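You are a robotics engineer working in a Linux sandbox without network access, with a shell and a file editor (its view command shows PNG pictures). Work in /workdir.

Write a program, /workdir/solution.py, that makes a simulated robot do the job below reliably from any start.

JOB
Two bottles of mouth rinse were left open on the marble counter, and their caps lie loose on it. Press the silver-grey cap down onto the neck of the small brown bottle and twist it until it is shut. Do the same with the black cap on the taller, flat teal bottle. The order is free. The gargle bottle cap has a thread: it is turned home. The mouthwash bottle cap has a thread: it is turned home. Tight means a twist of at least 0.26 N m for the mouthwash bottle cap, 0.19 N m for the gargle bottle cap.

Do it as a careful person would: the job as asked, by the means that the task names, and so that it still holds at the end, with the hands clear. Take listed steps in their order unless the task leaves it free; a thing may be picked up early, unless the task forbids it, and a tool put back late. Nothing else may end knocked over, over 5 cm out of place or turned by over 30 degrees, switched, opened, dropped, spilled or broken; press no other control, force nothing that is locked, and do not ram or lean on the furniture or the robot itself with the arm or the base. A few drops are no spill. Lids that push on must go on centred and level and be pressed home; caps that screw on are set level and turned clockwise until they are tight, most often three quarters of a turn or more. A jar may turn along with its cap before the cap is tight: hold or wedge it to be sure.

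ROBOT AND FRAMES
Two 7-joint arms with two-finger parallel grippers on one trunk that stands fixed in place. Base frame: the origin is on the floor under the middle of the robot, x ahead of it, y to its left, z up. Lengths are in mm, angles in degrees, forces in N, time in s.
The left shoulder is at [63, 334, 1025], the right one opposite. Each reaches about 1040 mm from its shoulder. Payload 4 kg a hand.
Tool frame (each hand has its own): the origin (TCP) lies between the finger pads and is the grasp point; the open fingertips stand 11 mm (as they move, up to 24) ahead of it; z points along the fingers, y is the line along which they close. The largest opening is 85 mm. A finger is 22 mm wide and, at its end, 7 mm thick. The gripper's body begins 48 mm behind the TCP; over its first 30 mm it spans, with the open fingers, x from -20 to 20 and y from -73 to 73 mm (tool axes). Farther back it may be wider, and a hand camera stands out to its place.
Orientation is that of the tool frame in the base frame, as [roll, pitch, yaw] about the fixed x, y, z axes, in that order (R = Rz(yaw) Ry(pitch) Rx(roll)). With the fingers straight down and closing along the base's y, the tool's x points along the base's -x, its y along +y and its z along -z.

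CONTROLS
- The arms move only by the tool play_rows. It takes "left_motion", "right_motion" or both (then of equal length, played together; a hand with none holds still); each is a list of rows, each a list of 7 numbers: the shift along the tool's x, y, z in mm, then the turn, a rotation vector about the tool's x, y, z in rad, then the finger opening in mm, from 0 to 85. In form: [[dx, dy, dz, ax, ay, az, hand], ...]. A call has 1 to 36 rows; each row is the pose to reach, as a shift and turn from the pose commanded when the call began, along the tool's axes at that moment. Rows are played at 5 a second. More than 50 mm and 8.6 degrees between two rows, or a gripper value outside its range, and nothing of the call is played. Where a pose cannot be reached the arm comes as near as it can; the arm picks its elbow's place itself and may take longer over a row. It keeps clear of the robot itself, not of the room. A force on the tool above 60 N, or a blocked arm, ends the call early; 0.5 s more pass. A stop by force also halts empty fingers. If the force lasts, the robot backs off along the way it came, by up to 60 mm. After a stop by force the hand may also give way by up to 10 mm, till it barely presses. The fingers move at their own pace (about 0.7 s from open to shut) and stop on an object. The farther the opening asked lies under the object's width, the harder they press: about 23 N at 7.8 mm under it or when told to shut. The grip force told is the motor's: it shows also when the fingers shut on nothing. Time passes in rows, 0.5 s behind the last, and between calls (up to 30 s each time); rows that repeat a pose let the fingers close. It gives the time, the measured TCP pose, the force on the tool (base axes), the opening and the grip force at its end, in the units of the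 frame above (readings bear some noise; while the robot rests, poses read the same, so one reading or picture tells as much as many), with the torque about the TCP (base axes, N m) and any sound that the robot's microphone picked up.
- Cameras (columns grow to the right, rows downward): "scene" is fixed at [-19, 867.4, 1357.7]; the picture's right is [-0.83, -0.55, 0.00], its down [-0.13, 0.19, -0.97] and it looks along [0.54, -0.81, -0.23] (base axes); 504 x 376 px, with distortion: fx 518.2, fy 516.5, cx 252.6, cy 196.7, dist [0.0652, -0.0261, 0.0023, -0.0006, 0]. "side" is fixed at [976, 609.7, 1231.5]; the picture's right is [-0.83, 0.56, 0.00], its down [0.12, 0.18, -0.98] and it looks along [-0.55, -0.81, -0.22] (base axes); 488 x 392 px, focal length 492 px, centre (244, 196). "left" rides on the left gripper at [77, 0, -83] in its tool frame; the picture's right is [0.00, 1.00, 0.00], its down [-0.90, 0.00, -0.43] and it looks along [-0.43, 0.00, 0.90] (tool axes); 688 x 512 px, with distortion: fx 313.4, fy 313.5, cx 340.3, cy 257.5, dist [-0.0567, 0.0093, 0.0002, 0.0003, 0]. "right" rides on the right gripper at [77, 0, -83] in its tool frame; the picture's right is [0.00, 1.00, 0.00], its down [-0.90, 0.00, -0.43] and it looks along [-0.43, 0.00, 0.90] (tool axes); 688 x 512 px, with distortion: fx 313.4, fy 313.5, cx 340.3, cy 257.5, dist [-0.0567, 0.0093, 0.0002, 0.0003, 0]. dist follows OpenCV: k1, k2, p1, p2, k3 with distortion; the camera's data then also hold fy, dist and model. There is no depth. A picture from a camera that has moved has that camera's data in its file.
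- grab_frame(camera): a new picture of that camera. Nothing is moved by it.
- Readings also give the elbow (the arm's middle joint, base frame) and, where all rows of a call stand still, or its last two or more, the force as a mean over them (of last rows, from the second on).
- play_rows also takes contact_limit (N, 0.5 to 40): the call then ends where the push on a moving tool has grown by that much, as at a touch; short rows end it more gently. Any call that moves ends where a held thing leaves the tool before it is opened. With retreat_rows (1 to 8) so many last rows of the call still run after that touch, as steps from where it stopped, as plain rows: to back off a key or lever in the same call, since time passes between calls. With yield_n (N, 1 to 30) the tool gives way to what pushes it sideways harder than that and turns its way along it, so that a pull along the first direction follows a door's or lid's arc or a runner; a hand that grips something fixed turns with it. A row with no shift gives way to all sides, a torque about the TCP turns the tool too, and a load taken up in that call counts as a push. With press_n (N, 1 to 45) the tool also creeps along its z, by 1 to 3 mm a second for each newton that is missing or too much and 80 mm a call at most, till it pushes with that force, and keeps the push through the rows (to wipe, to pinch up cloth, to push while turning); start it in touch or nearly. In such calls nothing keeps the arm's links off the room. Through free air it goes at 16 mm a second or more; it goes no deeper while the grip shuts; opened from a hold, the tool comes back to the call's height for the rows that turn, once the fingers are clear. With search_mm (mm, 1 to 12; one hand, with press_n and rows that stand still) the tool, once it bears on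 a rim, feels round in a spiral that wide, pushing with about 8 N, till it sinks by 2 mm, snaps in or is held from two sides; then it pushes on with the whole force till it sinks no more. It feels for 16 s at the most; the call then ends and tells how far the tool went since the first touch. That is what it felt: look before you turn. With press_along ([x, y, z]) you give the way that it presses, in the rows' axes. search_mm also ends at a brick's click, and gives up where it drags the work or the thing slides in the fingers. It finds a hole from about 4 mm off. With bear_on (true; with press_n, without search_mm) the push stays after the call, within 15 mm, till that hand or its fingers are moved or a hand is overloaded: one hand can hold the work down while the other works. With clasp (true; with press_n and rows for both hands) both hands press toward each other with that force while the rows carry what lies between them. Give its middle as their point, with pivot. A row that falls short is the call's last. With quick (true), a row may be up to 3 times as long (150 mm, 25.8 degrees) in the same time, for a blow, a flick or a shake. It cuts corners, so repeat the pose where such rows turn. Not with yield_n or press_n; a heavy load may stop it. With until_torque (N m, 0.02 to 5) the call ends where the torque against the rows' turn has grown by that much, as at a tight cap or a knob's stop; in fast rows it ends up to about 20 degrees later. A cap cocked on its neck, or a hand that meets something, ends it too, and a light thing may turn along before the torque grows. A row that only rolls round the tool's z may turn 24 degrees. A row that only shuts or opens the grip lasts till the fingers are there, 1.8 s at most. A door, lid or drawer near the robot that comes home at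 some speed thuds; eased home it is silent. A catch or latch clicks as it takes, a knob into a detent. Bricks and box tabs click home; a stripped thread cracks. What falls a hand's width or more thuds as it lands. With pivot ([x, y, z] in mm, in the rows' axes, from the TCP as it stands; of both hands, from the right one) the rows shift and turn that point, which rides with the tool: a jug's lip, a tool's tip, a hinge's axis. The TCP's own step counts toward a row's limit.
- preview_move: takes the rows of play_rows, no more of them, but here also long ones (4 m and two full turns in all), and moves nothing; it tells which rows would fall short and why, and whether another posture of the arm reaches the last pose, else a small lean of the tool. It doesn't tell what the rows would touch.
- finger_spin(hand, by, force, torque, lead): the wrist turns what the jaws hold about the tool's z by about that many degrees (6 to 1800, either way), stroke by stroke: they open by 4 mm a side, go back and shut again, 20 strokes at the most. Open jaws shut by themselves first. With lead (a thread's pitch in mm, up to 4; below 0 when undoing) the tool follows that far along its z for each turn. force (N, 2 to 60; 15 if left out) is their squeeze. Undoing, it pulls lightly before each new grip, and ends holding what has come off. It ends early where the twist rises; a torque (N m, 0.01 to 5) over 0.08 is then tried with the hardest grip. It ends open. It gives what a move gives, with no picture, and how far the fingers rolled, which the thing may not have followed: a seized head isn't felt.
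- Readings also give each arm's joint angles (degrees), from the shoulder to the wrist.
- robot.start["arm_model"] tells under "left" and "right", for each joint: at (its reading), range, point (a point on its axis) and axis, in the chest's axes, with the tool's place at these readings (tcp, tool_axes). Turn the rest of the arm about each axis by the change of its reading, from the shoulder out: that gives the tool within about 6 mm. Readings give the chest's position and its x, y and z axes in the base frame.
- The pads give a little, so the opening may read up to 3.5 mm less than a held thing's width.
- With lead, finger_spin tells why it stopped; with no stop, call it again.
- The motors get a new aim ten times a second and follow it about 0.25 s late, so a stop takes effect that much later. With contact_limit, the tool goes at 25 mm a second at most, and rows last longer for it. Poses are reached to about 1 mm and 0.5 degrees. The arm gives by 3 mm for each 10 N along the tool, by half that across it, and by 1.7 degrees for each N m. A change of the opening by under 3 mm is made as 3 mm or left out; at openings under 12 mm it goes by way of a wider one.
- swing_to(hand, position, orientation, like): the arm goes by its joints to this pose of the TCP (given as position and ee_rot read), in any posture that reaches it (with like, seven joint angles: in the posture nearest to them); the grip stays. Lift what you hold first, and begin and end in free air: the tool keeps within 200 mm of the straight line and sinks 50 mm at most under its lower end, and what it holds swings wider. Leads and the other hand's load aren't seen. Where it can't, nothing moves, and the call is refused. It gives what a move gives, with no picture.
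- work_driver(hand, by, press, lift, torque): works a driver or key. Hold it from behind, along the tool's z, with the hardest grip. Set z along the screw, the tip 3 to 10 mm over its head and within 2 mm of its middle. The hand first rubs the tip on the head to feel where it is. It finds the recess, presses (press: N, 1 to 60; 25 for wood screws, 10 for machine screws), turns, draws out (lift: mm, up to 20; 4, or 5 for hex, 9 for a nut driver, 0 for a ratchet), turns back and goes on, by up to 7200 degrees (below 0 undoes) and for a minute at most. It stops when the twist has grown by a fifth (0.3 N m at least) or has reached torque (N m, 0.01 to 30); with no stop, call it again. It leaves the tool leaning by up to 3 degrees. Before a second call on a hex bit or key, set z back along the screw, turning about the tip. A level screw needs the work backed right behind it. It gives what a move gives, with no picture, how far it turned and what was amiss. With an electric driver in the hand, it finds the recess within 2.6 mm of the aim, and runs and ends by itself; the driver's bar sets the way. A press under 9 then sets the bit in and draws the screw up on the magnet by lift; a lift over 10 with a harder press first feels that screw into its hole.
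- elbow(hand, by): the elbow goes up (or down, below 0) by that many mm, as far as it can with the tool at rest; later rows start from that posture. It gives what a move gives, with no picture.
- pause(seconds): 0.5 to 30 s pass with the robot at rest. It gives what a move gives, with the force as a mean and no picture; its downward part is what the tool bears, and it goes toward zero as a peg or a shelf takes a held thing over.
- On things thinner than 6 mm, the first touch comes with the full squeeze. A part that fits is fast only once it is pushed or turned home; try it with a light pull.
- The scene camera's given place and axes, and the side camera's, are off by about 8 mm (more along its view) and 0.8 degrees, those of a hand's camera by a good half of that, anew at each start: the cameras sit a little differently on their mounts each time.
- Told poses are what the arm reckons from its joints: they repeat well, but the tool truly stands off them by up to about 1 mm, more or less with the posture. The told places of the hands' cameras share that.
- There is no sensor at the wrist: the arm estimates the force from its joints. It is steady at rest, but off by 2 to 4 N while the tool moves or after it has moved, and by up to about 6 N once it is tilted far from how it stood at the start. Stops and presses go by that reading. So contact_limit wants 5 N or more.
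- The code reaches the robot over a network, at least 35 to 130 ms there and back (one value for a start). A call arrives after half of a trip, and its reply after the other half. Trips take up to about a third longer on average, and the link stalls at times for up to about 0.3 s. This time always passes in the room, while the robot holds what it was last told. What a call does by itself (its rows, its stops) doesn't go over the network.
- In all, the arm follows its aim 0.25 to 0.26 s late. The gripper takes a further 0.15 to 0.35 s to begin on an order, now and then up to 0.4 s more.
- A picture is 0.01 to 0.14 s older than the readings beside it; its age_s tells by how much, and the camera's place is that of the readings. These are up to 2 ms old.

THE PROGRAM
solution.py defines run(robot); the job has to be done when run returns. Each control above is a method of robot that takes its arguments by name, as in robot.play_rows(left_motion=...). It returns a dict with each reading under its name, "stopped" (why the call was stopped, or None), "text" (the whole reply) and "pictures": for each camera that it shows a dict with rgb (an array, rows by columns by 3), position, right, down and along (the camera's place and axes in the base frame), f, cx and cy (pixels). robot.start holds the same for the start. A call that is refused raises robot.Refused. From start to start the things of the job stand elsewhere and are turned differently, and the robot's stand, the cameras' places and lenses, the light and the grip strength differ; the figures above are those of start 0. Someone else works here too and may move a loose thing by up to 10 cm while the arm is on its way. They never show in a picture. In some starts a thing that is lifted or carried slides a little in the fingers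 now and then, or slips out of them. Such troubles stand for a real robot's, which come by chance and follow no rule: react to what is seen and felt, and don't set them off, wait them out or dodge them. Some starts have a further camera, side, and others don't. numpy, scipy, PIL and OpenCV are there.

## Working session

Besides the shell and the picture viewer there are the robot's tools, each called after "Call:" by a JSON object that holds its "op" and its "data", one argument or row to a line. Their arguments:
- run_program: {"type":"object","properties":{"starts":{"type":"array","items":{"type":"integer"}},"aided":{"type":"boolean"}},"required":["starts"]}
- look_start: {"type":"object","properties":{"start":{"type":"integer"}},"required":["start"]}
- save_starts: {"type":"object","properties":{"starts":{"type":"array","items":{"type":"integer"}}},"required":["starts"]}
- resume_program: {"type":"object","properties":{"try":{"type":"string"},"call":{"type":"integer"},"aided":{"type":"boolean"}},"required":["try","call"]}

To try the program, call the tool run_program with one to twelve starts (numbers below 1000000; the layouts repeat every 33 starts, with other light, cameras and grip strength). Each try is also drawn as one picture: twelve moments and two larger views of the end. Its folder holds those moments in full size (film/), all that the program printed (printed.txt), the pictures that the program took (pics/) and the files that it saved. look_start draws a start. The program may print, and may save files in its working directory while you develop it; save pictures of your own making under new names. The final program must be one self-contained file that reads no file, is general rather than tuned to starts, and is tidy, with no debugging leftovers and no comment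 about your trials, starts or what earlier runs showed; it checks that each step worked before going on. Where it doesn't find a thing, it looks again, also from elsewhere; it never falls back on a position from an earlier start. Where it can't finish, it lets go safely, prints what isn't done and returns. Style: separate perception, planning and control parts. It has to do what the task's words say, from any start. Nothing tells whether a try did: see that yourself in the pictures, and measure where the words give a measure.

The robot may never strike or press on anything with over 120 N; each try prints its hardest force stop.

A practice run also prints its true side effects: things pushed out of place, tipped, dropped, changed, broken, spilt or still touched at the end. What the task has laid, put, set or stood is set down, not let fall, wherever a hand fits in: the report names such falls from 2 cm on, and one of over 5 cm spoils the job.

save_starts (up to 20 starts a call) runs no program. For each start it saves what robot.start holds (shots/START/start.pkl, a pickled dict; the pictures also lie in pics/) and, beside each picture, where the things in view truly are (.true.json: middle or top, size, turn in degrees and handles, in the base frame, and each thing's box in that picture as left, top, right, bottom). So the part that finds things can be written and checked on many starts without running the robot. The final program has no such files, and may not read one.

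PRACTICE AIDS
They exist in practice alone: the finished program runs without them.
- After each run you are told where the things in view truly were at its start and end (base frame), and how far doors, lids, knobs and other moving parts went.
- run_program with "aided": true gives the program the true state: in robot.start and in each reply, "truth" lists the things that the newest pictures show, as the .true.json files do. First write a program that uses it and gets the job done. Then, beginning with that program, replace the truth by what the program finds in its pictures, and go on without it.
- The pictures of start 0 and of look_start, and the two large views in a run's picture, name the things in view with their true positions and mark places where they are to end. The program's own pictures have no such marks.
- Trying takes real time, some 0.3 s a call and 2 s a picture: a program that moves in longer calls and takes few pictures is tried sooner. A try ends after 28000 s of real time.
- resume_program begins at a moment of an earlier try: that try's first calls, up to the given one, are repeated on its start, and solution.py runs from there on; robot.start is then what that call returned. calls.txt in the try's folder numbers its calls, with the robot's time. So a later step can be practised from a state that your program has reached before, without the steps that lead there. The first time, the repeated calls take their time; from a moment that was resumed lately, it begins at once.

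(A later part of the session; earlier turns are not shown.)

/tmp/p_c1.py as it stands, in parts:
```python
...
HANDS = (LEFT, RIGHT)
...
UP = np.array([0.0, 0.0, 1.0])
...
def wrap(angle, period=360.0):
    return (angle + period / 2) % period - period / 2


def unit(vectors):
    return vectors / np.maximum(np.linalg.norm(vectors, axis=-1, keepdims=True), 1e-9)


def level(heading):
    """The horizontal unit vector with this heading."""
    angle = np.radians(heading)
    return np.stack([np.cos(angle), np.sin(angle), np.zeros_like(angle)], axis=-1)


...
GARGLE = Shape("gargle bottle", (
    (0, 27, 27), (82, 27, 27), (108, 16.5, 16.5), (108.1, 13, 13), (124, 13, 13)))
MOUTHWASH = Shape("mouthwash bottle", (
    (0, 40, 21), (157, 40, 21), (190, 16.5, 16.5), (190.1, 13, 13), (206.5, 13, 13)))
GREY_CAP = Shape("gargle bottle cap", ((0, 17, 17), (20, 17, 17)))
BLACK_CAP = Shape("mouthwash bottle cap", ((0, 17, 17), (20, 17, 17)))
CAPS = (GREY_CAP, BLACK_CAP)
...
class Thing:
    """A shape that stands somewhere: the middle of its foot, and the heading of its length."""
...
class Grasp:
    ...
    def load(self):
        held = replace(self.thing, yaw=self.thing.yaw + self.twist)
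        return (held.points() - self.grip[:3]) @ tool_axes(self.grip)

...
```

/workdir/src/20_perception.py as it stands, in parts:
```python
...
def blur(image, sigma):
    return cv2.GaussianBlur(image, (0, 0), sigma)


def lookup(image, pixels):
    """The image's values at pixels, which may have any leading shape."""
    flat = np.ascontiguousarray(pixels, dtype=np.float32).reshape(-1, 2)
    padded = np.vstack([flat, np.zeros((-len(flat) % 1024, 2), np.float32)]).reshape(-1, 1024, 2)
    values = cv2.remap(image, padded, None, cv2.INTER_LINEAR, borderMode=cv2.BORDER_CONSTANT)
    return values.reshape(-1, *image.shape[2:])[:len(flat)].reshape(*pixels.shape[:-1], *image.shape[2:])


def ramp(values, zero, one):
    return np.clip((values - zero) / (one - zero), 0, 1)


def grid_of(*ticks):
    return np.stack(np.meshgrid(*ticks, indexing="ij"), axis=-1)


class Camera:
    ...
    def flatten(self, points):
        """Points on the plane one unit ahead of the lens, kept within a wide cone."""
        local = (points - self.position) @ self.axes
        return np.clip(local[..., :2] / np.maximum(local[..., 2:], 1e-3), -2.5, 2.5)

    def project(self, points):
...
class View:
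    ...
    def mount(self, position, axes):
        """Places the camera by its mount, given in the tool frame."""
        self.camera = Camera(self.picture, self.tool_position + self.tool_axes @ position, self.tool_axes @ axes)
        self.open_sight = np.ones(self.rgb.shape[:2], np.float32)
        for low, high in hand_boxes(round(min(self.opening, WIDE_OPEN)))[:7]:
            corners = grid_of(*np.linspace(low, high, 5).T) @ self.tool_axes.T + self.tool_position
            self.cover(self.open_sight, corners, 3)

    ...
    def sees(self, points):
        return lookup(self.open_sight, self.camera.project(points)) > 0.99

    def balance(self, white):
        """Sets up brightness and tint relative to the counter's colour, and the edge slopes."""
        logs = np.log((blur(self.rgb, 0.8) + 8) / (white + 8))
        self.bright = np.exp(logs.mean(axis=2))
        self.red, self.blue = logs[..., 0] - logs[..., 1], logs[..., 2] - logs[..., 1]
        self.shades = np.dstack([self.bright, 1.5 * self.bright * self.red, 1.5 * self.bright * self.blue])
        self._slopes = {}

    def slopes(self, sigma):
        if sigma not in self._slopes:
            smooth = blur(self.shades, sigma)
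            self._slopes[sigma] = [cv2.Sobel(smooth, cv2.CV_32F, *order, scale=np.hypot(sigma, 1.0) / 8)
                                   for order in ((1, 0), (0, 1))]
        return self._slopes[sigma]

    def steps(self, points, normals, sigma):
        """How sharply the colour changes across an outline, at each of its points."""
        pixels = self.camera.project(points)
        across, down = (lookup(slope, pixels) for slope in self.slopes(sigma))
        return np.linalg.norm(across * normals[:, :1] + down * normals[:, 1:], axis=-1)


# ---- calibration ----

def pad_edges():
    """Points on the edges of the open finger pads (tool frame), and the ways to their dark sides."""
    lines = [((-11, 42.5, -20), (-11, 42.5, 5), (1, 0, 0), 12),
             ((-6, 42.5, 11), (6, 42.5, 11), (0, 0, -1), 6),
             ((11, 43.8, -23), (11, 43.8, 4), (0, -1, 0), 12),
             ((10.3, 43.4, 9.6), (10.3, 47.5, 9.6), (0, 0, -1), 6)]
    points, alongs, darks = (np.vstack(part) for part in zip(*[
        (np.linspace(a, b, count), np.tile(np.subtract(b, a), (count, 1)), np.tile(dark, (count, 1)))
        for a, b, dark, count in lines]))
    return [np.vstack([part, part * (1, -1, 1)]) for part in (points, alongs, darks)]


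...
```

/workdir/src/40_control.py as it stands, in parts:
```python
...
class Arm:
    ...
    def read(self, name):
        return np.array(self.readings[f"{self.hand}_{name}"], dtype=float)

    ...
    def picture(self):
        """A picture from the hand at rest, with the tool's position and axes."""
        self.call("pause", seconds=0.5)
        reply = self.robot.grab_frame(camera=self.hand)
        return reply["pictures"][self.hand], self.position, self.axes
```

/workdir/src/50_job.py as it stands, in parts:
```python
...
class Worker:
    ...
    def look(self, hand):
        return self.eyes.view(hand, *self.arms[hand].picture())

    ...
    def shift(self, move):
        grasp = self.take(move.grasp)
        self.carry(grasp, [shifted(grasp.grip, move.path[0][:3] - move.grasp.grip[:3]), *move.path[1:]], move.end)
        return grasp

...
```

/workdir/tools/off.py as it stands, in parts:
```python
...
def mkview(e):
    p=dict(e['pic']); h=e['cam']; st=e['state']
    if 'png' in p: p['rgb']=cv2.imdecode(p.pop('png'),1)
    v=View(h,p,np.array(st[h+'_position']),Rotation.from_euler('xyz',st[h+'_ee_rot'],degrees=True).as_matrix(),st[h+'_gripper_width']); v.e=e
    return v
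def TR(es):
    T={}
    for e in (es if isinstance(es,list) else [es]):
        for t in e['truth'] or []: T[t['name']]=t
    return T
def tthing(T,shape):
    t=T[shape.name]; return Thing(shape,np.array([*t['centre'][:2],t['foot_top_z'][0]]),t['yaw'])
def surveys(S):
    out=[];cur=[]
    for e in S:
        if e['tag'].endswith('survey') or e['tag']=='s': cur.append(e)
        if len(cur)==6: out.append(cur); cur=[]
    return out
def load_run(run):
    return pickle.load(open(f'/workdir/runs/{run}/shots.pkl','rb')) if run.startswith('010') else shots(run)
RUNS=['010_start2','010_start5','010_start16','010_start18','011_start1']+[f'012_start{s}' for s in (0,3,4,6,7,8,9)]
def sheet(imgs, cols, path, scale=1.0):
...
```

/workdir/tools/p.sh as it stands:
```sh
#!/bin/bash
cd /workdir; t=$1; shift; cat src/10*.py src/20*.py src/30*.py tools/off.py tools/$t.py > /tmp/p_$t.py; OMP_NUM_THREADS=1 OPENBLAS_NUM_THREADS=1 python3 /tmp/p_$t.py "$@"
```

View /workdir/view/a.png

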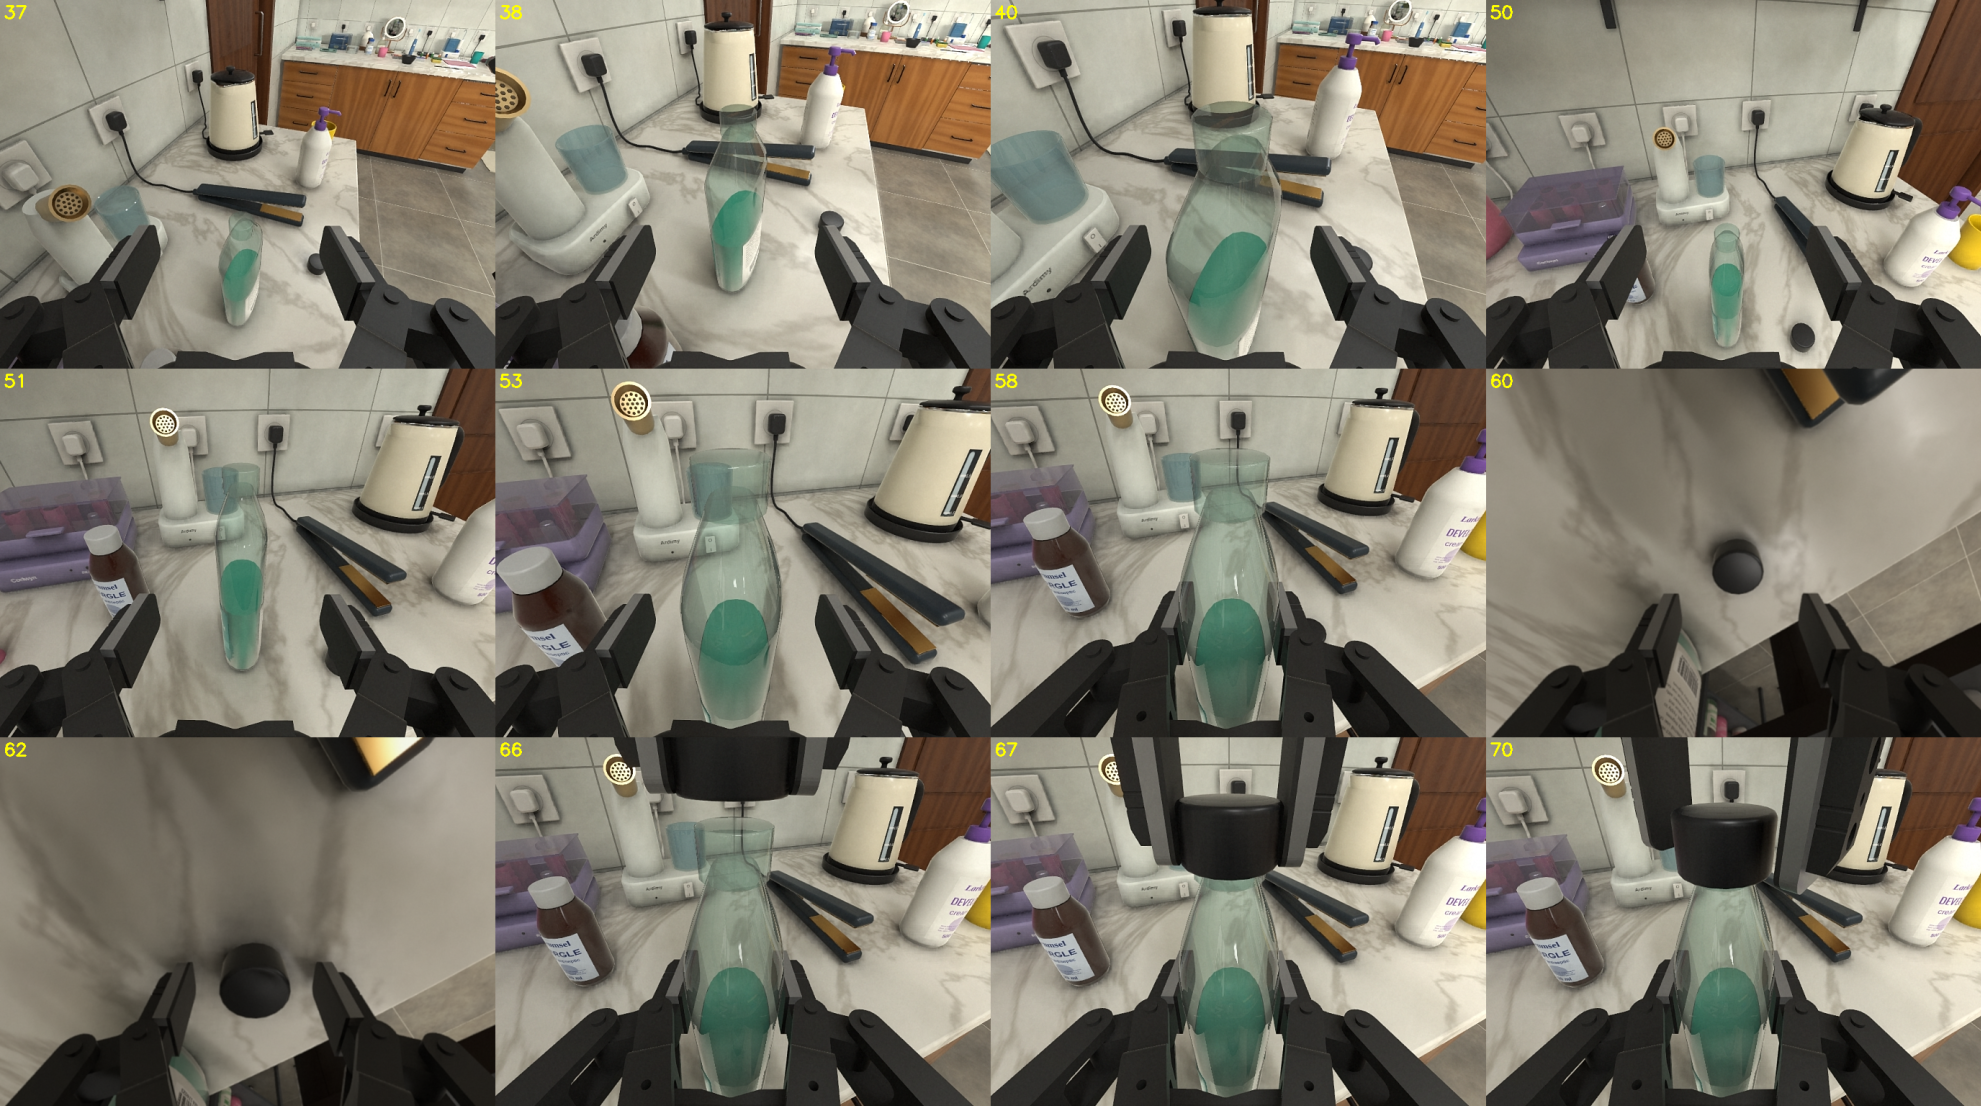

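```bash
cd /workdir && python3 - <<'EOF'
import re
s=open('src/20_perception.py').read()
s=s.replace("((-6, 42.5, 11), (6, 42.5, 11), (0, 0, -1), 6)","((-6, 42.5, 11.7), (6, 42.5, 11.7), (0, 0, -1), 6)")
open('src/20_perception.py','w').write(s)
EOF
tools/p.sh c1 2>&1 | cut -c1-200
cat > tools/k1.py <<'EOF'
C=pickle.load(open('/tmp/cal.pkl','rb'))
for run in RUNS:
    m,top,edge,W=C[run]; S=surveys(load_run(run))[0]; T=TR(S)
    for h in HANDS:
        out=[]
        V=[mkview(e) for e in S if e['cam']==h]
        for v in V: v.mount(*m[h]); v.balance(W[h])
        def st(P):
            a=np.vstack([np.stack([lookup(c,v.camera.project(P[v.sees(P)])) for c in (v.bright,v.red,v.blue)],-1) for v in V if v.sees(P).any()]); return a
        disc=grid_of([-8,0,8.],[-8,0,8.],[0.]).reshape(-1,3)
        for sh,hh in ((GREY_CAP,20),(BLACK_CAP,20),(GARGLE,95),(MOUTHWASH,97)):
            a=st(tthing(T,sh).foot+disc+hh*UP); out.append(np.median(a,0))
        a=st(grid_of(edge+np.arange(10.,60,3),np.arange(-200.,200,3),[850.]).reshape(-1,3))
        print(run[4:],h[0],W[h].round(),*out,'marble',np.percentile(a,2,axis=0),np.percentile(a,98,axis=0))
EOF
tools/p.sh k1
```

```text
010_start2 [ 73.9  -0.1 -79.4 -25.3   0.6  89.5] [ 79.8   2.  -78.9 -25.3  -0.2  90.1] top 848.9 edge 522.0 [-0.  -0.3 -0.1  0.3 -0.1 -0.3 -0.2  0.4] 4s
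010_start5 [ 73.8   5.7 -72.7 -25.8  -0.3  90.8] [ 78.8  -1.8 -87.6 -25.6   0.1  90.2] top 848.6 edge 618.0 [-0.   0.  -0.1  1.8 -0.1 -0.5 -0.1  1. ] 4s
010_start16 [ 78.4  -1.8 -78.6 -25.2   0.3  90. ] [ 79.5   1.4 -86.9 -24.7   0.3  90.1] top 850.5 edge 570.0 [ 0.1 -0.5 -0.   0.2  0.1 -0.5 -0.1  0.3] 3s
010_start18 [ 80.7  -1.8 -87.1 -25.3   0.1  90. ] [ 79.5   3.3 -82.  -25.5  -0.6  90.7] top 849.1 edge 570.0 [-0.  -0.6 -0.1  0.1 -0.3 -0.4 -0.   0.8] 3s
011_start1 [ 73.1  -4.2 -75.3 -25.3   0.4  90.1] [ 77.2   2.  -78.6 -25.3  -0.1  89.4] top 850.0 edge 570.0 [ 0.1 -0.5 -0.1  0.3 -0.2 -0.8 -0.2  0.4] 4s
011_start1 [ 73.2  -4.4 -75.1 -25.4   0.4  90. ] [ 77.2   1.9 -78.7 -25.2  -0.   89.3] top 849.9 edge 570.0 [ 0.1 -0.7 -0.   0.3 -0.1 -0.4 -0.2  0.6] 4s
012_start0 [ 70.8   3.8 -76.5 -25.7   0.4  89.7] [ 70.2  -2.8 -71.5 -25.5  -0.2  89.4] top 849.3 edge 620.0 [-0.  -0.8 -0.1  0.6  0.1 -0.3 -0.   2.4] 5s
012_start3 [ 78.4  -0.5 -83.8 -25.9   0.   90. ] [ 78.3   3.4 -89.2 -25.4   0.1  89.6] top 849.9 edge 570.0 [-0.1 -0.5 -0.3  0.3 -0.1 -0.4 -0.2  0.4] 4s
012_start3 [ 78.5  -0.3 -84.  -25.9  -0.   90. ] [ 78.2   3.4 -89.1 -25.4   0.1  89.5] top 849.4 edge 570.0 [-0.2 -0.6 -0.3  0.2 -0.1 -0.4 -0.3  0.5] 4s
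012_start4 [ 75.8  -6.8 -85.2 -25.3   0.1  90.4] [ 76.2   0.9 -78.4 -25.6  -0.1  89.8] top 849.7 edge 570.0 [ 0.1 -0.4 -0.1  0.5 -0.1 -0.4 -0.2  0.3] 5s
012_start4 [ 75.8  -7.1 -85.  -25.3   0.2  90.4] [ 76.2   0.7 -78.2 -25.6  -0.1  89.7] top 850.0 edge 570.0 [ 0.  -0.6 -0.1  0.3 -0.1 -0.7 -0.2  0.2] 5s
012_start6 [ 74.9   2.3 -80.5 -25.6   0.   89.7] [ 74.7  -4.3 -74.  -25.5  -0.1  90.2] top 853.1 edge 572.0 [-0.2 -0.6 -0.2  0.1 -0.  -0.5 -0.2  0.2] 4s
012_start6 [ 75.1   2.2 -80.5 -25.6   0.   89.6] [ 74.8  -4.4 -73.8 -25.5  -0.1  90.1] top 852.5 edge 572.0 [-0.2 -0.7 -0.2  0.1  0.  -0.6 -0.1  0.2] 5s
012_start7 [ 79.2   1.1 -85.  -25.9   0.2  90.3] [ 75.2   4.4 -81.7 -25.3  -0.4  90.2] top 851.6 edge 572.0 [-0.1 -0.5 -0.1  0.3 -0.1 -0.3 -0.3  0.7] 4s
012_start7 [ 79.2   0.9 -84.8 -25.9   0.2  90.2] [ 75.1   4.3 -81.7 -25.2  -0.4  90.1] top 852.1 edge 572.0 [-0.1 -0.6 -0.1  0.1 -0.1 -0.5 -0.4  0.4] 4s
012_start8 [ 77.1  -1.5 -80.4 -25.4   0.5  90.3] [ 71.4  -0.9 -77.3 -25.3  -0.5  89.8] top 849.6 edge 570.0 [-0.  -0.4 -0.2  0.4  0.  -0.6 -0.1  0.3] 4s
012_start8 [ 77.1  -1.3 -80.5 -25.3   0.4  90.3] [ 71.4  -1.  -77.5 -25.2  -0.5  89.7] top 848.8 edge 570.0 [-0.  -0.4 -0.2  0.5 -0.  -0.4 -0.2  0.4] 5s
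012_start9 [ 75.3  -5.2 -80.9 -26.1   0.3  89.4] [ 74.4  -0.  -83.7 -25.6   0.   89.4] top 848.9 edge 572.0 [-0.1 -0.6 -0.2  0.3  0.1 -0.2 -0.1  0.5] 4s
012_start9 [ 75.7  -5.1 -81.4 -26.2   0.2  89.4] [ 74.4  -0.1 -83.6 -25.7   0.1  89.4] top 846.7 edge 570.0 [-0.2 -0.5 -0.2  0.2  0.1 -0.1 -0.2  0.6] 4s
start2 l [185. 169. 148.] [ 1.03 -0.02  0.05] [ 0.55 -0.01  0.06] [ 0.26  0.24 -0.05] [ 0.61 -0.72 -0.12] marble [ 0.96 -0.04 -0.01] [1.34 0.01 0.04]
start2 r [180. 169. 151.] [ 1.05 -0.02  0.05] [ 0.39 -0.01  0.05] [ 0.24  0.28 -0.05] [ 0.66 -0.61 -0.09] marble [ 0.97 -0.03 -0.01] [1.31 0.01 0.03]
start5 l [181. 178. 169.] [ 1.03 -0.03  0.05] [ 0.41 -0.02  0.05] [ 0.27  0.27 -0.08] [ 0.59 -0.7  -0.11] marble [ 0.91 -0.01 -0.01] [1.32 0.01 0.01]
start5 r [145. 143. 135.] [ 1.05 -0.03  0.05] [ 0.29 -0.02  0.05] [ 0.28  0.26 -0.05] [ 0.62 -0.64 -0.11] marble [ 0.92 -0.01 -0.02] [1.22 0.01 0.01]
start16 l [164. 152. 134.] [ 0.98 -0.02  0.05] [ 0.43 -0.01  0.05] [ 0.24  0.32 -0.06] [ 0.6  -0.68 -0.12] marble [ 0.94 -0.01 -0.02] [1.37 0.01 0.02]
start16 r [172. 153. 135.] [ 0.99 -0.03  0.05] [ 0.37 -0.01  0.05] [ 0.26  0.34 -0.09] [ 0.58 -0.64 -0.11] marble [ 0.91 -0.01 -0.03] [1.25 0.01 0.02]
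start18 l [156. 148. 136.] [ 0.96 -0.03  0.05] [ 0.43 -0.01  0.05] [ 0.25  0.32 -0.08] [ 0.61 -0.62 -0.09] marble [ 0.94 -0.01 -0.02] [1.34 0.01 0.02]
start18 r [151. 137. 122.] [ 1.02 -0.02  0.06] [ 0.31 -0.01  0.05] [ 0.3   0.24 -0.04] [ 0.64 -0.59 -0.08] marble [ 0.93 -0.01 -0.02] [1.2  0.01 0.02]
start1 l [154. 149. 140.] [ 0.98 -0.02  0.05] [ 0.48 -0.02  0.06] [ 0.27  0.25 -0.07] [ 0.64 -0.64 -0.12] marble [ 0.96 -0.01 -0.01] [1.36 0.01 0.03]
start1 r [138. 133. 123.] [ 1.05 -0.02  0.05] [ 0.32 -0.02  0.05] [ 0.3   0.23 -0.07] [ 0.66 -0.55 -0.11] marble [ 0.96 -0.01 -0.02] [1.23 0.01 0.02]
start0 l [172. 160. 149.] [ 0.99 -0.02  0.05] [ 0.42 -0.02  0.05] [ 0.26  0.32 -0.08] [ 0.6  -0.68 -0.11] marble [ 0.96 -0.02 -0.02] [1.3  0.01 0.02]
start0 r [158. 150. 143.] [ 1.   -0.03  0.05] [ 0.3  -0.02  0.05] [ 0.27  0.28 -0.07] [ 0.62 -0.63 -0.1 ] marble [ 0.97 -0.01 -0.02] [1.17 0.01 0.01]
start3 l [191. 183. 167.] [ 0.97 -0.03  0.05] [ 0.39 -0.02  0.05] [ 0.18  0.48 -0.12] [ 0.63 -0.57 -0.1 ] marble [ 0.93 -0.02 -0.01] [1.31 0.01 0.02]
start3 r [201. 192. 178.] [ 0.99 -0.02  0.05] [ 0.31 -0.02  0.05] [ 0.24  0.33 -0.07] [ 0.66 -0.58 -0.1 ] marble [ 0.91 -0.01 -0.01] [1.24 0.01 0.01]
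start4 l [216. 206. 185.] [ 0.96 -0.03  0.05] [ 0.44 -0.02  0.05] [ 0.24  0.32 -0.09] [ 0.59 -0.68 -0.12] marble [ 0.93 -0.05 -0.01] [1.24 0.01 0.09]
start4 r [188. 182. 173.] [ 1.05 -0.03  0.05] [ 0.33 -0.02  0.05] [ 0.26  0.3  -0.08] [ 0.61 -0.64 -0.11] marble [ 0.91 -0.01 -0.01] [1.22 0.01 0.02]
start6 l [175. 170. 155.] [ 1.   -0.02  0.05] [ 0.45 -0.02  0.06] [ 0.24  0.37 -0.09] [ 0.69 -0.58 -0.1 ] marble [ 0.92 -0.01 -0.02] [1.36 0.01 0.03]
start6 r [143. 135. 121.] [ 1.01 -0.03  0.05] [ 0.38 -0.02  0.05] [ 0.24  0.31 -0.09] [ 0.66 -0.52 -0.09] marble [ 0.88 -0.01 -0.03] [1.29 0.01 0.02]
start7 l [174. 160. 142.] [ 1.   -0.02  0.05] [ 0.42 -0.01  0.05] [ 0.27  0.3  -0.06] [ 0.66 -0.57 -0.11] marble [ 0.98 -0.02 -0.01] [1.35 0.02 0.03]
start7 r [193. 174. 156.] [ 1.   -0.03  0.05] [ 0.38 -0.01  0.04] [ 0.26  0.31 -0.08] [ 0.63 -0.53 -0.11] marble [ 0.94 -0.01 -0.02] [1.28 0.01 0.01]
start8 l [172. 163. 149.] [ 0.95 -0.03  0.05] [ 0.5  -0.03  0.06] [ 0.27  0.26 -0.06] [ 0.65 -0.61 -0.1 ] marble [ 0.94 -0.03 -0.01] [1.35 0.01 0.03]
start8 r [173. 173. 162.] [ 0.98 -0.02  0.05] [ 0.33 -0.02  0.05] [ 0.28  0.31 -0.06] [ 0.59 -0.61 -0.1 ] marble [ 0.89 -0.02 -0.02] [1.35 0.01 0.01]
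start9 l [192. 175. 158.] [ 0.99 -0.02  0.05] [ 0.44 -0.    0.04] [ 0.22  0.35 -0.1 ] [ 0.61 -0.66 -0.11] marble [ 0.92 -0.06 -0.02] [1.25 0.01 0.05]
start9 r [192. 177. 159.] [ 1.   -0.02  0.05] [ 0.34 -0.01  0.04] [ 0.25  0.36 -0.09] [ 0.57 -0.62 -0.11] marble [ 0.96 -0.03 -0.02] [1.23 0.01 0.03]
```

```bash
cd /workdir && cat > tools/k2.py <<'EOF'
C=pickle.load(open('/tmp/cal.pkl','rb'))
ims=[]
for run in sys.argv[1:]:
    m,top,edge,W=C[run]; S=surveys(load_run(run))[0]
    for e in [S[i] for i in (0,1,3,5)]:
        v=mkview(e); v.mount(*m[v.hand]); v.balance(W[v.hand])
        r,b=blur(v.red,1.5),blur(v.blue,1.5)
        ims.append(np.dstack([128+r*1500,128+0*r,128+b*1500])*np.clip(v.bright*1.3,0,1)[...,None])
sheet(ims,4,'/workdir/view/a.png',0.72)
EOF
tools/p.sh k2 012_start6 012_start4 010_start2
```

```text
(no output)
```

View /workdir/view/a.png

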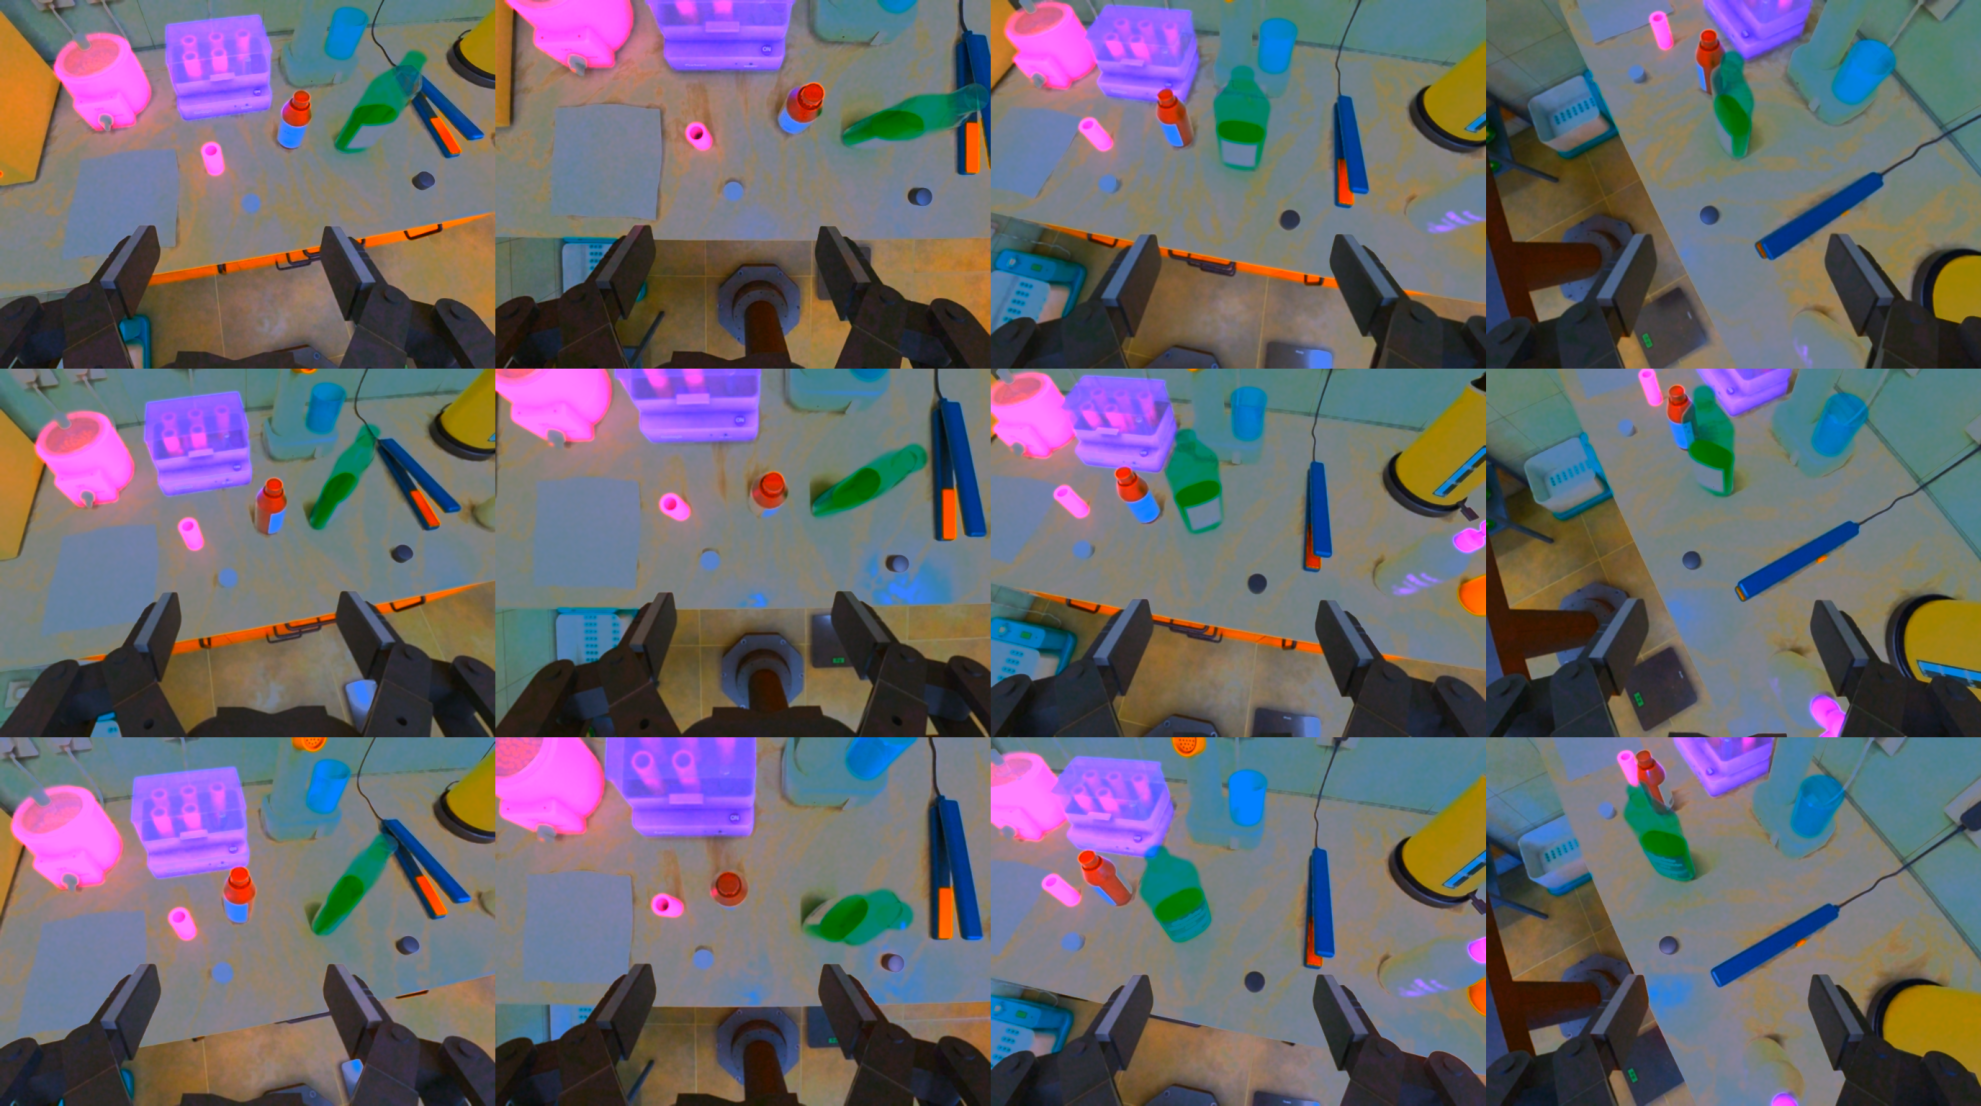

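```bash
cd /workdir && cat > tools/k3.py <<'EOF'
C=pickle.load(open('/tmp/cal.pkl','rb'))
ims=[]
for run in sys.argv[1:]:
    m,top,edge,W=C[run]; S=surveys(load_run(run))[0]
    V=[mkview(e) for e in S]
    plane=grid_of(edge+np.arange(1.,500,2),np.arange(-599.,600,2),[top])[:,:,0]
    G=[];M=[]
    for v in V:
        v.mount(*m[v.hand]); v.balance(W[v.hand]); px=v.camera.project(plane)
        ok=(v.sees(plane)&(lookup(v.bright,px)>0.55)&(np.hypot(lookup(v.red,px),lookup(v.blue,px))<0.075)).astype(np.float32)
        g=np.log(lookup(v.bright,px)+0.05)
        nb=lambda a,s: blur(a*ok,s)/(blur(ok,s)+1e-4)
        G.append((nb(g,1.2)-nb(g,4))*ok); M.append(ok)
    best=np.zeros((6,)+G[0].shape)
    for a,b in itertools.combinations(range(6),2):
        w=M[a]*M[b]; s=6
        A,B=np.clip(G[a],-.02,.02)*w,np.clip(G[b],-.02,.02)*w
        n=blur(A*B,s)/np.sqrt((blur(A*A,s)+1e-6)*(blur(B*B,s)+1e-6))*w
        best[a]=np.maximum(best[a],n); best[b]=np.maximum(best[b],n)
    f=lambda a: a[::-1,::-1]
    ims+= [f(np.dstack([128+G[4]*2500]*3)), f(np.dstack([255*(best.max(0)>0.5),255*(best.max(0)>0.65),255*(best.max(0)>0.8)])), f(np.dstack([255*(best[4]>0.5),255*(best[4]>0.65),255*(best[4]>0.8)]))]
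sheet(ims,3,'/workdir/view/a.png',1)
EOF
tools/p.sh k3 012_start6 012_start4 010_start2 012_start9
```

```text
(no output)
```

View /workdir/view/a.png

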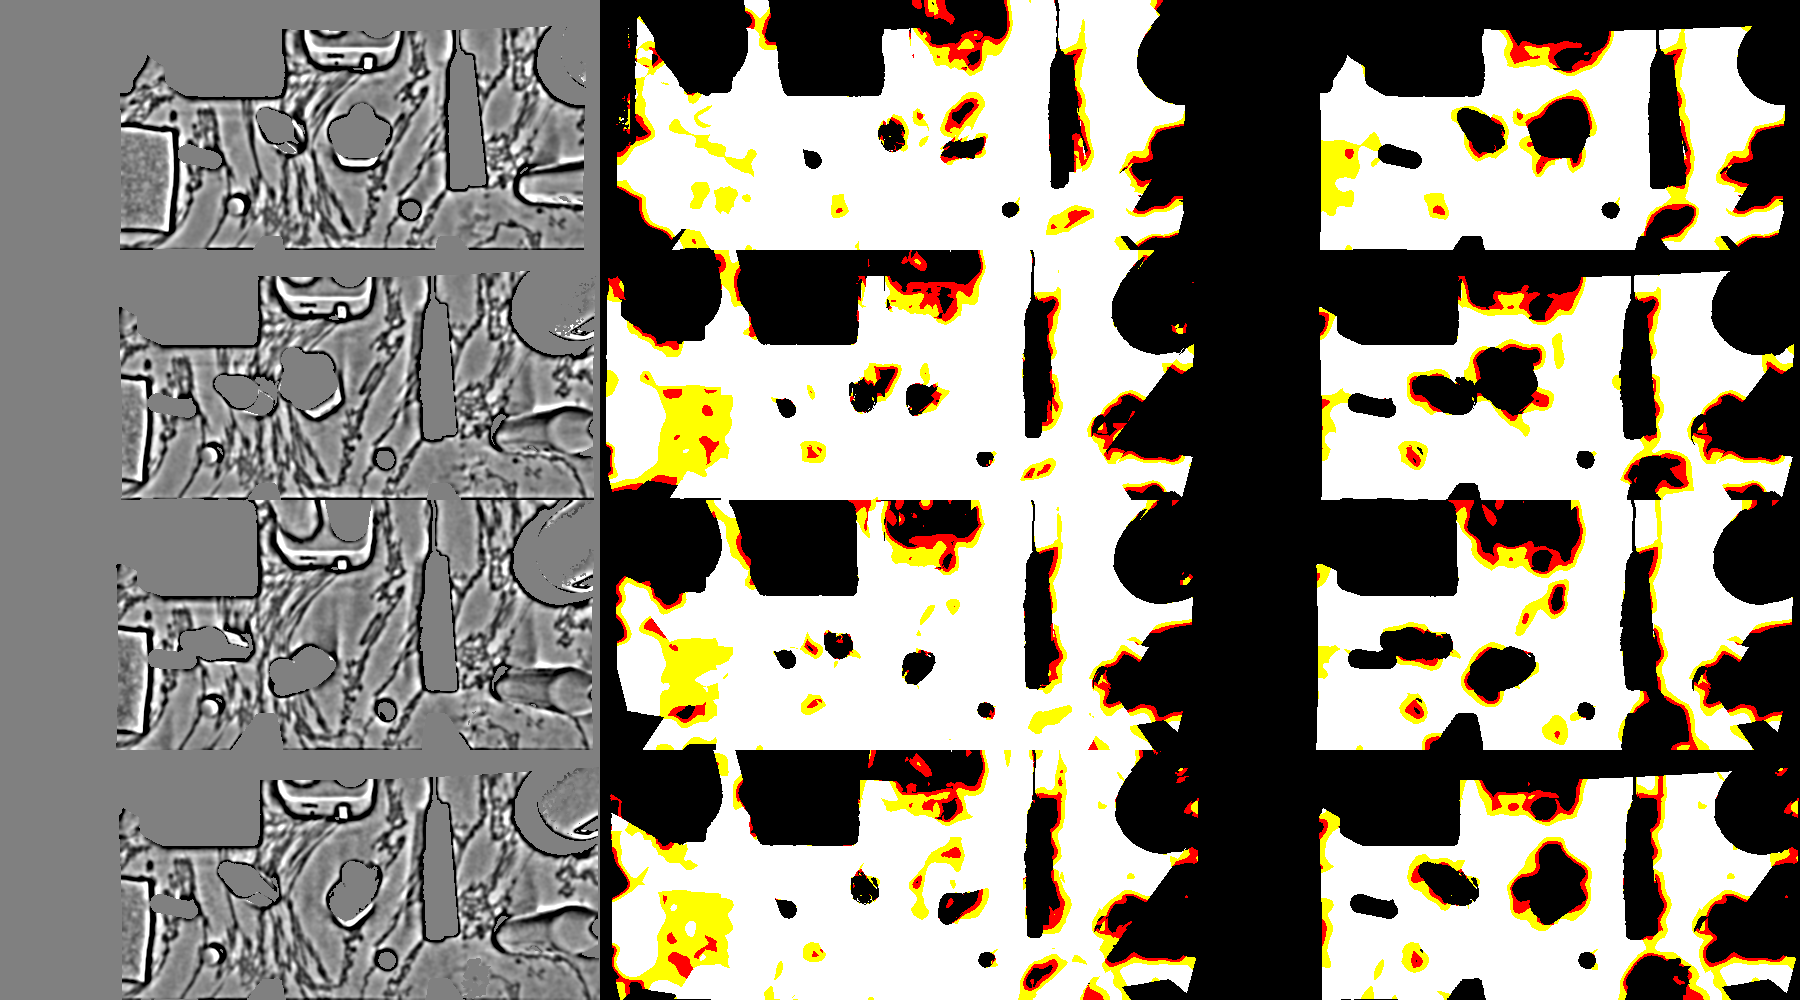

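```bash
cd /workdir && python3 - <<'EOF'
s=open('src/20_perception.py').read()
old=s[s.index("    def balance(self, white):"):s.index("# ---- calibration ----")]
new='''    def balance(self, white):
        """Sets up brightness and tint, relative to the counter's colour."""
        logs = np.log((blur(self.rgb, 0.8) + 8) / (white + 8))
        self.bright = np.exp(logs.mean(axis=2))
        self.red, self.blue = logs[..., 0] - logs[..., 1], logs[..., 2] - logs[..., 1]
        self.tints = {shape: look.tint(self).astype(np.float32) for shape, look in LOOKS.items()}
        self._slopes = {}

    def slopes(self, shape, sigma):
        """Across and down the picture, the slopes of three shades and of a shape's tint."""
        if (shape, sigma) not in self._slopes:
            shades = [np.log(self.bright + 0.15), 2 * self.bright * self.red, 2 * self.bright * self.blue]
            smooth = blur(np.dstack([*shades, self.tints[shape]]).astype(np.float32), sigma)
            self._slopes[shape, sigma] = [
                cv2.Sobel(smooth, cv2.CV_32F, *order, scale=np.hypot(sigma, 1.0) * 2.5 / 8)
                for order in ((1, 0), (0, 1))]
        return self._slopes[shape, sigma]


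'''
s=s.replace(old,new)
s+='''

# ---- the things ----

@dataclass(frozen=True)
class Look:
    """How a shape shows: `parts` are convex, given by sections like the shape's own, `patch` is
    a part that has the thing's colour all over, and `tint` tells how much each pixel has of it."""
    parts: tuple
    patch: tuple
    tint: object
    clear: bool = False


def neutral(view, most):
    """Grey and black look bluish beside the warm marble."""
    cool = blur(view.blue - view.red, 1.0)
    return ramp(cool, 0.025, 0.055) * ramp(cool, most + 0.06, most)


CAP_SIDE = ((0, 17, 17), (18.5, 17, 17), (20, 15.5, 15.5))
LIQUID = ((97, 37.5, 18.5),)
LOOKS = {
    GARGLE: Look((GARGLE.sections[:3], GARGLE.sections[3:]), ((80, 27, 27), *GARGLE.sections[1:3]),
                 lambda view: ramp(view.bright, 0.55, 0.4) * ramp(view.red - view.blue, 0.08, 0.2)),
    MOUTHWASH: Look((MOUTHWASH.sections[:3], MOUTHWASH.sections[3:], LIQUID), LIQUID,
                    lambda view: ramp(-view.red, 0.2, 0.55) * ramp(view.blue, 0.06, 0.0), clear=True),
    GREY_CAP: Look((CAP_SIDE,), CAP_SIDE,
                   lambda view: neutral(view, 0.12) * ramp(view.bright, 0.25, 0.35) * ramp(view.bright, 1.35, 1.2)),
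    BLACK_CAP: Look((CAP_SIDE,), CAP_SIDE,
                    lambda view: ramp(view.bright, 0.65, 0.4) * ramp(np.hypot(view.red, view.blue), 0.17, 0.11))}
SQUARENESS = 2.6       # of the flat bottle's section; an ellipse has 2


def solid(thing, sections):
    """Points round the sections of a part."""
    heights, lengths, widths = np.transpose(sections)[..., None]
    power = np.where(lengths > widths, 2 / SQUARENESS, 1.0)
    turns = np.radians(np.arange(0.0, 360.0, 4.0))
    along, across = (np.sign(wave(turns)) * np.abs(wave(turns)) ** power for wave in (np.cos, np.sin))
    return (thing.foot + (lengths * along)[..., None] * level(thing.yaw) + heights[..., None] * UP
            + (widths * across)[..., None] * level(thing.yaw + 90.0)).reshape(-1, 3)


def contour(camera, points):
    """Evenly spaced points on a convex part's outline, and their outward normals in the picture."""
    flat = camera.flatten(points)
    hull = cv2.convexHull(flat.astype(np.float32), returnPoints=False)[:, 0]
    hull = np.append(hull, hull[0])
    run = np.append(0, np.cumsum(np.linalg.norm(np.diff(flat[hull], axis=0), axis=1)))
    count = int(np.clip(run[-1] * camera.focal[0] / 3, 40, 130))
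    marks = np.linspace(0, run[-1], count, endpoint=False)
    here, ahead = (np.column_stack([np.interp(marks + lead, run, axis) for axis in points[hull].T])
                   for lead in (0.0, 1e-4))
    return here, unit(camera.project(ahead) - camera.project(here))[:, ::-1] * (1, -1)


def outline(view, thing, parts):
    """The edges of a thing's parts that a view shows: points and normals."""
    camera, found = view.camera, []
    for part in parts:
        points, normals = contour(camera, solid(thing, part))
        shown = view.sees(points)
        for other in () if LOOKS[thing.shape].clear else set(parts) - {part}:
            hull = cv2.convexHull(camera.project(solid(thing, other)).astype(np.float32))
            shown &= [cv2.pointPolygonTest(hull, tuple(pixel), True) < 1 for pixel in camera.project(points)]
        found.append((points[shown], normals[shown]))
    return [np.vstack(column) for column in zip(*found)]


def edge_scores(view, thing, parts, shifts, step):
    """How well a view bears the thing's outline out, with the thing moved by each shift.
    `step` is the spacing of the shifts, which tells how much to blur."""
    pixels_per_mm = view.camera.focal[0] / np.linalg.norm(thing.foot + thing.top / 2 * UP - view.camera.position)
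    sigma = 2.0 ** np.clip(np.round(np.log2(0.5 * step * pixels_per_mm)), 0, 3) * 0.8

    def changes(edges):
        points, normals = outline(view, thing, edges)
        pixels = view.camera.project(points + shifts[:, None])
        across, down = (lookup(slope, pixels) for slope in view.slopes(thing.shape, sigma))
        return across * normals[:, :1] + down * normals[:, 1:]

    steps = np.linalg.norm(changes(parts)[..., :3], axis=-1)
    fading = -changes([LOOKS[thing.shape].patch])[..., 3]
    return ((steps / (steps + 0.12)).sum(axis=1) / (steps.shape[1] + 20)
            + min(step / 4, 1.0) * fading.sum(axis=1) / (fading.shape[1] + 20))


def fit(views, thing, reach, rise=0.0, turn=0.0, parts=None):
    """Moves a thing to where its outline lies on the pictures' edges, from coarse to fine:
    by about `reach` across the counter, `rise` up or down and `turn` in yaw."""
    parts = parts or LOOKS[thing.shape].parts
    step, count = min(reach / 3, 4.0), max(int(reach / 4), 3)
    turns = np.arange(-turn, turn + 1, 10.0) if turn and thing.shape.is_flat else np.zeros(1)
    while step > 0.15:
        ticks = np.arange(-count, count + 1) * step
        shifts = grid_of(ticks, ticks, ticks[np.abs(ticks) <= rise]).reshape(-1, 3)
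        tries = [replace(thing, yaw=thing.yaw + angle) for angle in turns]
        scores = np.array([sum(edge_scores(view, turned, parts, shifts, step) for view in views)
                           for turned in tries])
        best_try, best_shift = np.unravel_index(scores.argmax(), scores.shape)
        thing = replace(tries[best_try], foot=thing.foot + shifts[best_shift])
        step, count = step / 2, 3
        turns = np.linspace(-4, 4, 5) * step if len(turns) > 1 else turns
    return thing, scores.max() / len(views)


def colour_support(views, thing):
    """How much more of the thing's colour there is just inside its patch's outline than outside."""
    gains = []
    for view in views:
        points, normals = outline(view, thing, [LOOKS[thing.shape].patch])
        pixels = view.camera.project(points)
        gap = 4.0 * view.camera.focal[0] / np.linalg.norm(points - view.camera.position, axis=1, keepdims=True)
        inside, outside = (lookup(view.tints[thing.shape], pixels + side * gap * normals) for side in (-1, 1))
        gains.append(inside - outside)
    gains = np.concatenate(gains)
    return gains.sum() / (len(gains) + 10)


def colour_peaks(views, shape, top, edge):
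    """The few places on the counter where the pictures agree best on a shape's colour."""
    feet = grid_of(edge + np.arange(0.0, 380.0, 5.0), np.arange(-420.0, 421.0, 5.0), [top])[:, :, 0]
    height = LOOKS[shape].patch[-1][0] - 4.0
    ring = level(np.arange(0.0, 360.0, 45.0))
    scores, counts = np.zeros((2, *feet.shape[:2]))
    for view in views:
        core, around = (lookup(view.tints[shape], view.camera.project(
            feet[:, :, None] + height * UP + radius * ring)).mean(axis=-1) for radius in (8.0, shape.width))
        shown = view.sees(feet + height * UP)
        scores += shown * (core - 0.7 * around)
        counts += shown
    scores /= counts + 1.0
    peaks = np.argwhere((scores == ndimage.maximum_filter(scores, 9)) & (scores > 0.12))
    return [feet[tuple(peak)] for peak in sorted(peaks, key=lambda peak: -scores[tuple(peak)])[:3]]
'''
open('src/20_perception.py','w').write(s)
EOF
cat > tools/k4.py <<'EOF'
C=pickle.load(open('/tmp/cal.pkl','rb'))
for run in sys.argv[1:] or RUNS:
    m,top,edge,W=C[run]; S=surveys(load_run(run))[0]; T=TR(S)
    V=[mkview(e) for e in S]
    for v in V: v.mount(*m[v.hand]); v.balance(W[v.hand])
    for sh in LOOKS:
        t=time.time(); tt=tthing(T,sh); out=[]
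        for foot in colour_peaks(V,sh,top,edge):
            th,sc=fit(V,Thing(sh,foot),12,turn=90)
            out.append(f"{(th.foot-tt.foot).round(1)} {wrap(th.yaw-tt.yaw,180) if sh.is_flat else 0:.0f} e{sc:.2f} c{colour_support(V,th):.2f}")
        print(run[4:],sh.name[:3],'C' if sh in CAPS else ' ',f"{time.time()-t:.1f}s",' | '.join(out),flush=True)
EOF
tools/p.sh k4
```

```text
start2 gar   2.4s [ 1.5  0.  -1.1] 0 e0.52 c0.38 | [ -54.2 -282.    -1.1] 0 e0.19 c0.03 | [-8.  94.2 -1.1] 0 e0.27 c0.06
start2 mou   4.4s [ 0.8 -0.5 -1.1] -2 e0.56 c0.65
start2 gar C 1.3s [ 0.5 -1.  -1.1] 0 e0.35 c0.74 | [ 0.5 -1.  -1.1] 0 e0.35 c0.74 | [ 0.5 -1.  -1.1] 0 e0.35 c0.74
start2 mou C 0.8s [ 1.2 -0.8 -1.1] 0 e0.57 c0.78 | [157.  -94.5  -1.1] 0 e0.30 c0.16 | [204.8 -94.   -1.1] 0 e0.26 c0.14
start5 gar   1.6s [ 1.2  0.8 -1.4] 0 e0.54 c0.43 | [ -54.5 -330.5   -1.4] 0 e0.18 c0.01 | [  12.  -263.5   -1.4] 0 e0.18 c-0.00
start5 mou   4.2s [-0.8  0.  -1.4] -0 e0.53 c0.68
start5 gar C 1.2s [ 0.8  2.  -1.4] 0 e0.35 c0.82 | [ 0.8  2.  -1.4] 0 e0.35 c0.82 | [ 0.8  2.  -1.4] 0 e0.35 c0.82Traceback (most recent call last):
  File "/tmp/p_k4.py", line 1054, in <module>
    th,sc=fit(V,Thing(sh,foot),12,turn=90)
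          ~~~^^^^^^^^^^^^^^^^^^^^^^^^^^^^^
  File "/tmp/p_k4.py", line 553, in fit
    scores = np.array([sum(edge_scores(view, turned, parts, shifts, step) for view in views)
                       ~~~^^^^^^^^^^^^^^^^^^^^^^^^^^^^^^^^^^^^^^^^^^^^^^^^^^^^^^^^^^^^^^^^^^
  File "/tmp/p_k4.py", line 553, in <genexpr>
    scores = np.array([sum(edge_scores(view, turned, parts, shifts, step) for view in views)
                           ~~~~~~~~~~~^^^^^^^^^^^^^^^^^^^^^^^^^^^^^^^^^^^
  File "/tmp/p_k4.py", line 537, in edge_scores
    steps = np.linalg.norm(changes(parts)[..., :3], axis=-1)
                           ~~~~~~~^^^^^^^
  File "/tmp/p_k4.py", line 534, in changes
    across, down = (lookup(slope, pixels) for slope in view.slopes(thing.shape, sigma))
    ^^^^^^^^^^^^
  File "/tmp/p_k4.py", line 534, in <genexpr>
    across, down = (lookup(slope, pixels) for slope in view.slopes(thing.shape, sigma))
                    ~~~~~~^^^^^^^^^^^^^^^
  File "/tmp/p_k4.py", line 233, in lookup
    values = cv2.remap(image, padded, None, cv2.INTER_LINEAR, borderMode=cv2.BORDER_CONSTANT)
cv2.error: OpenCV(4.12.0) /io/opencv/modules/imgproc/src/imgwarp.cpp:1703: error: (-215:Assertion failed) !_map1.empty() in function 'remap'
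```

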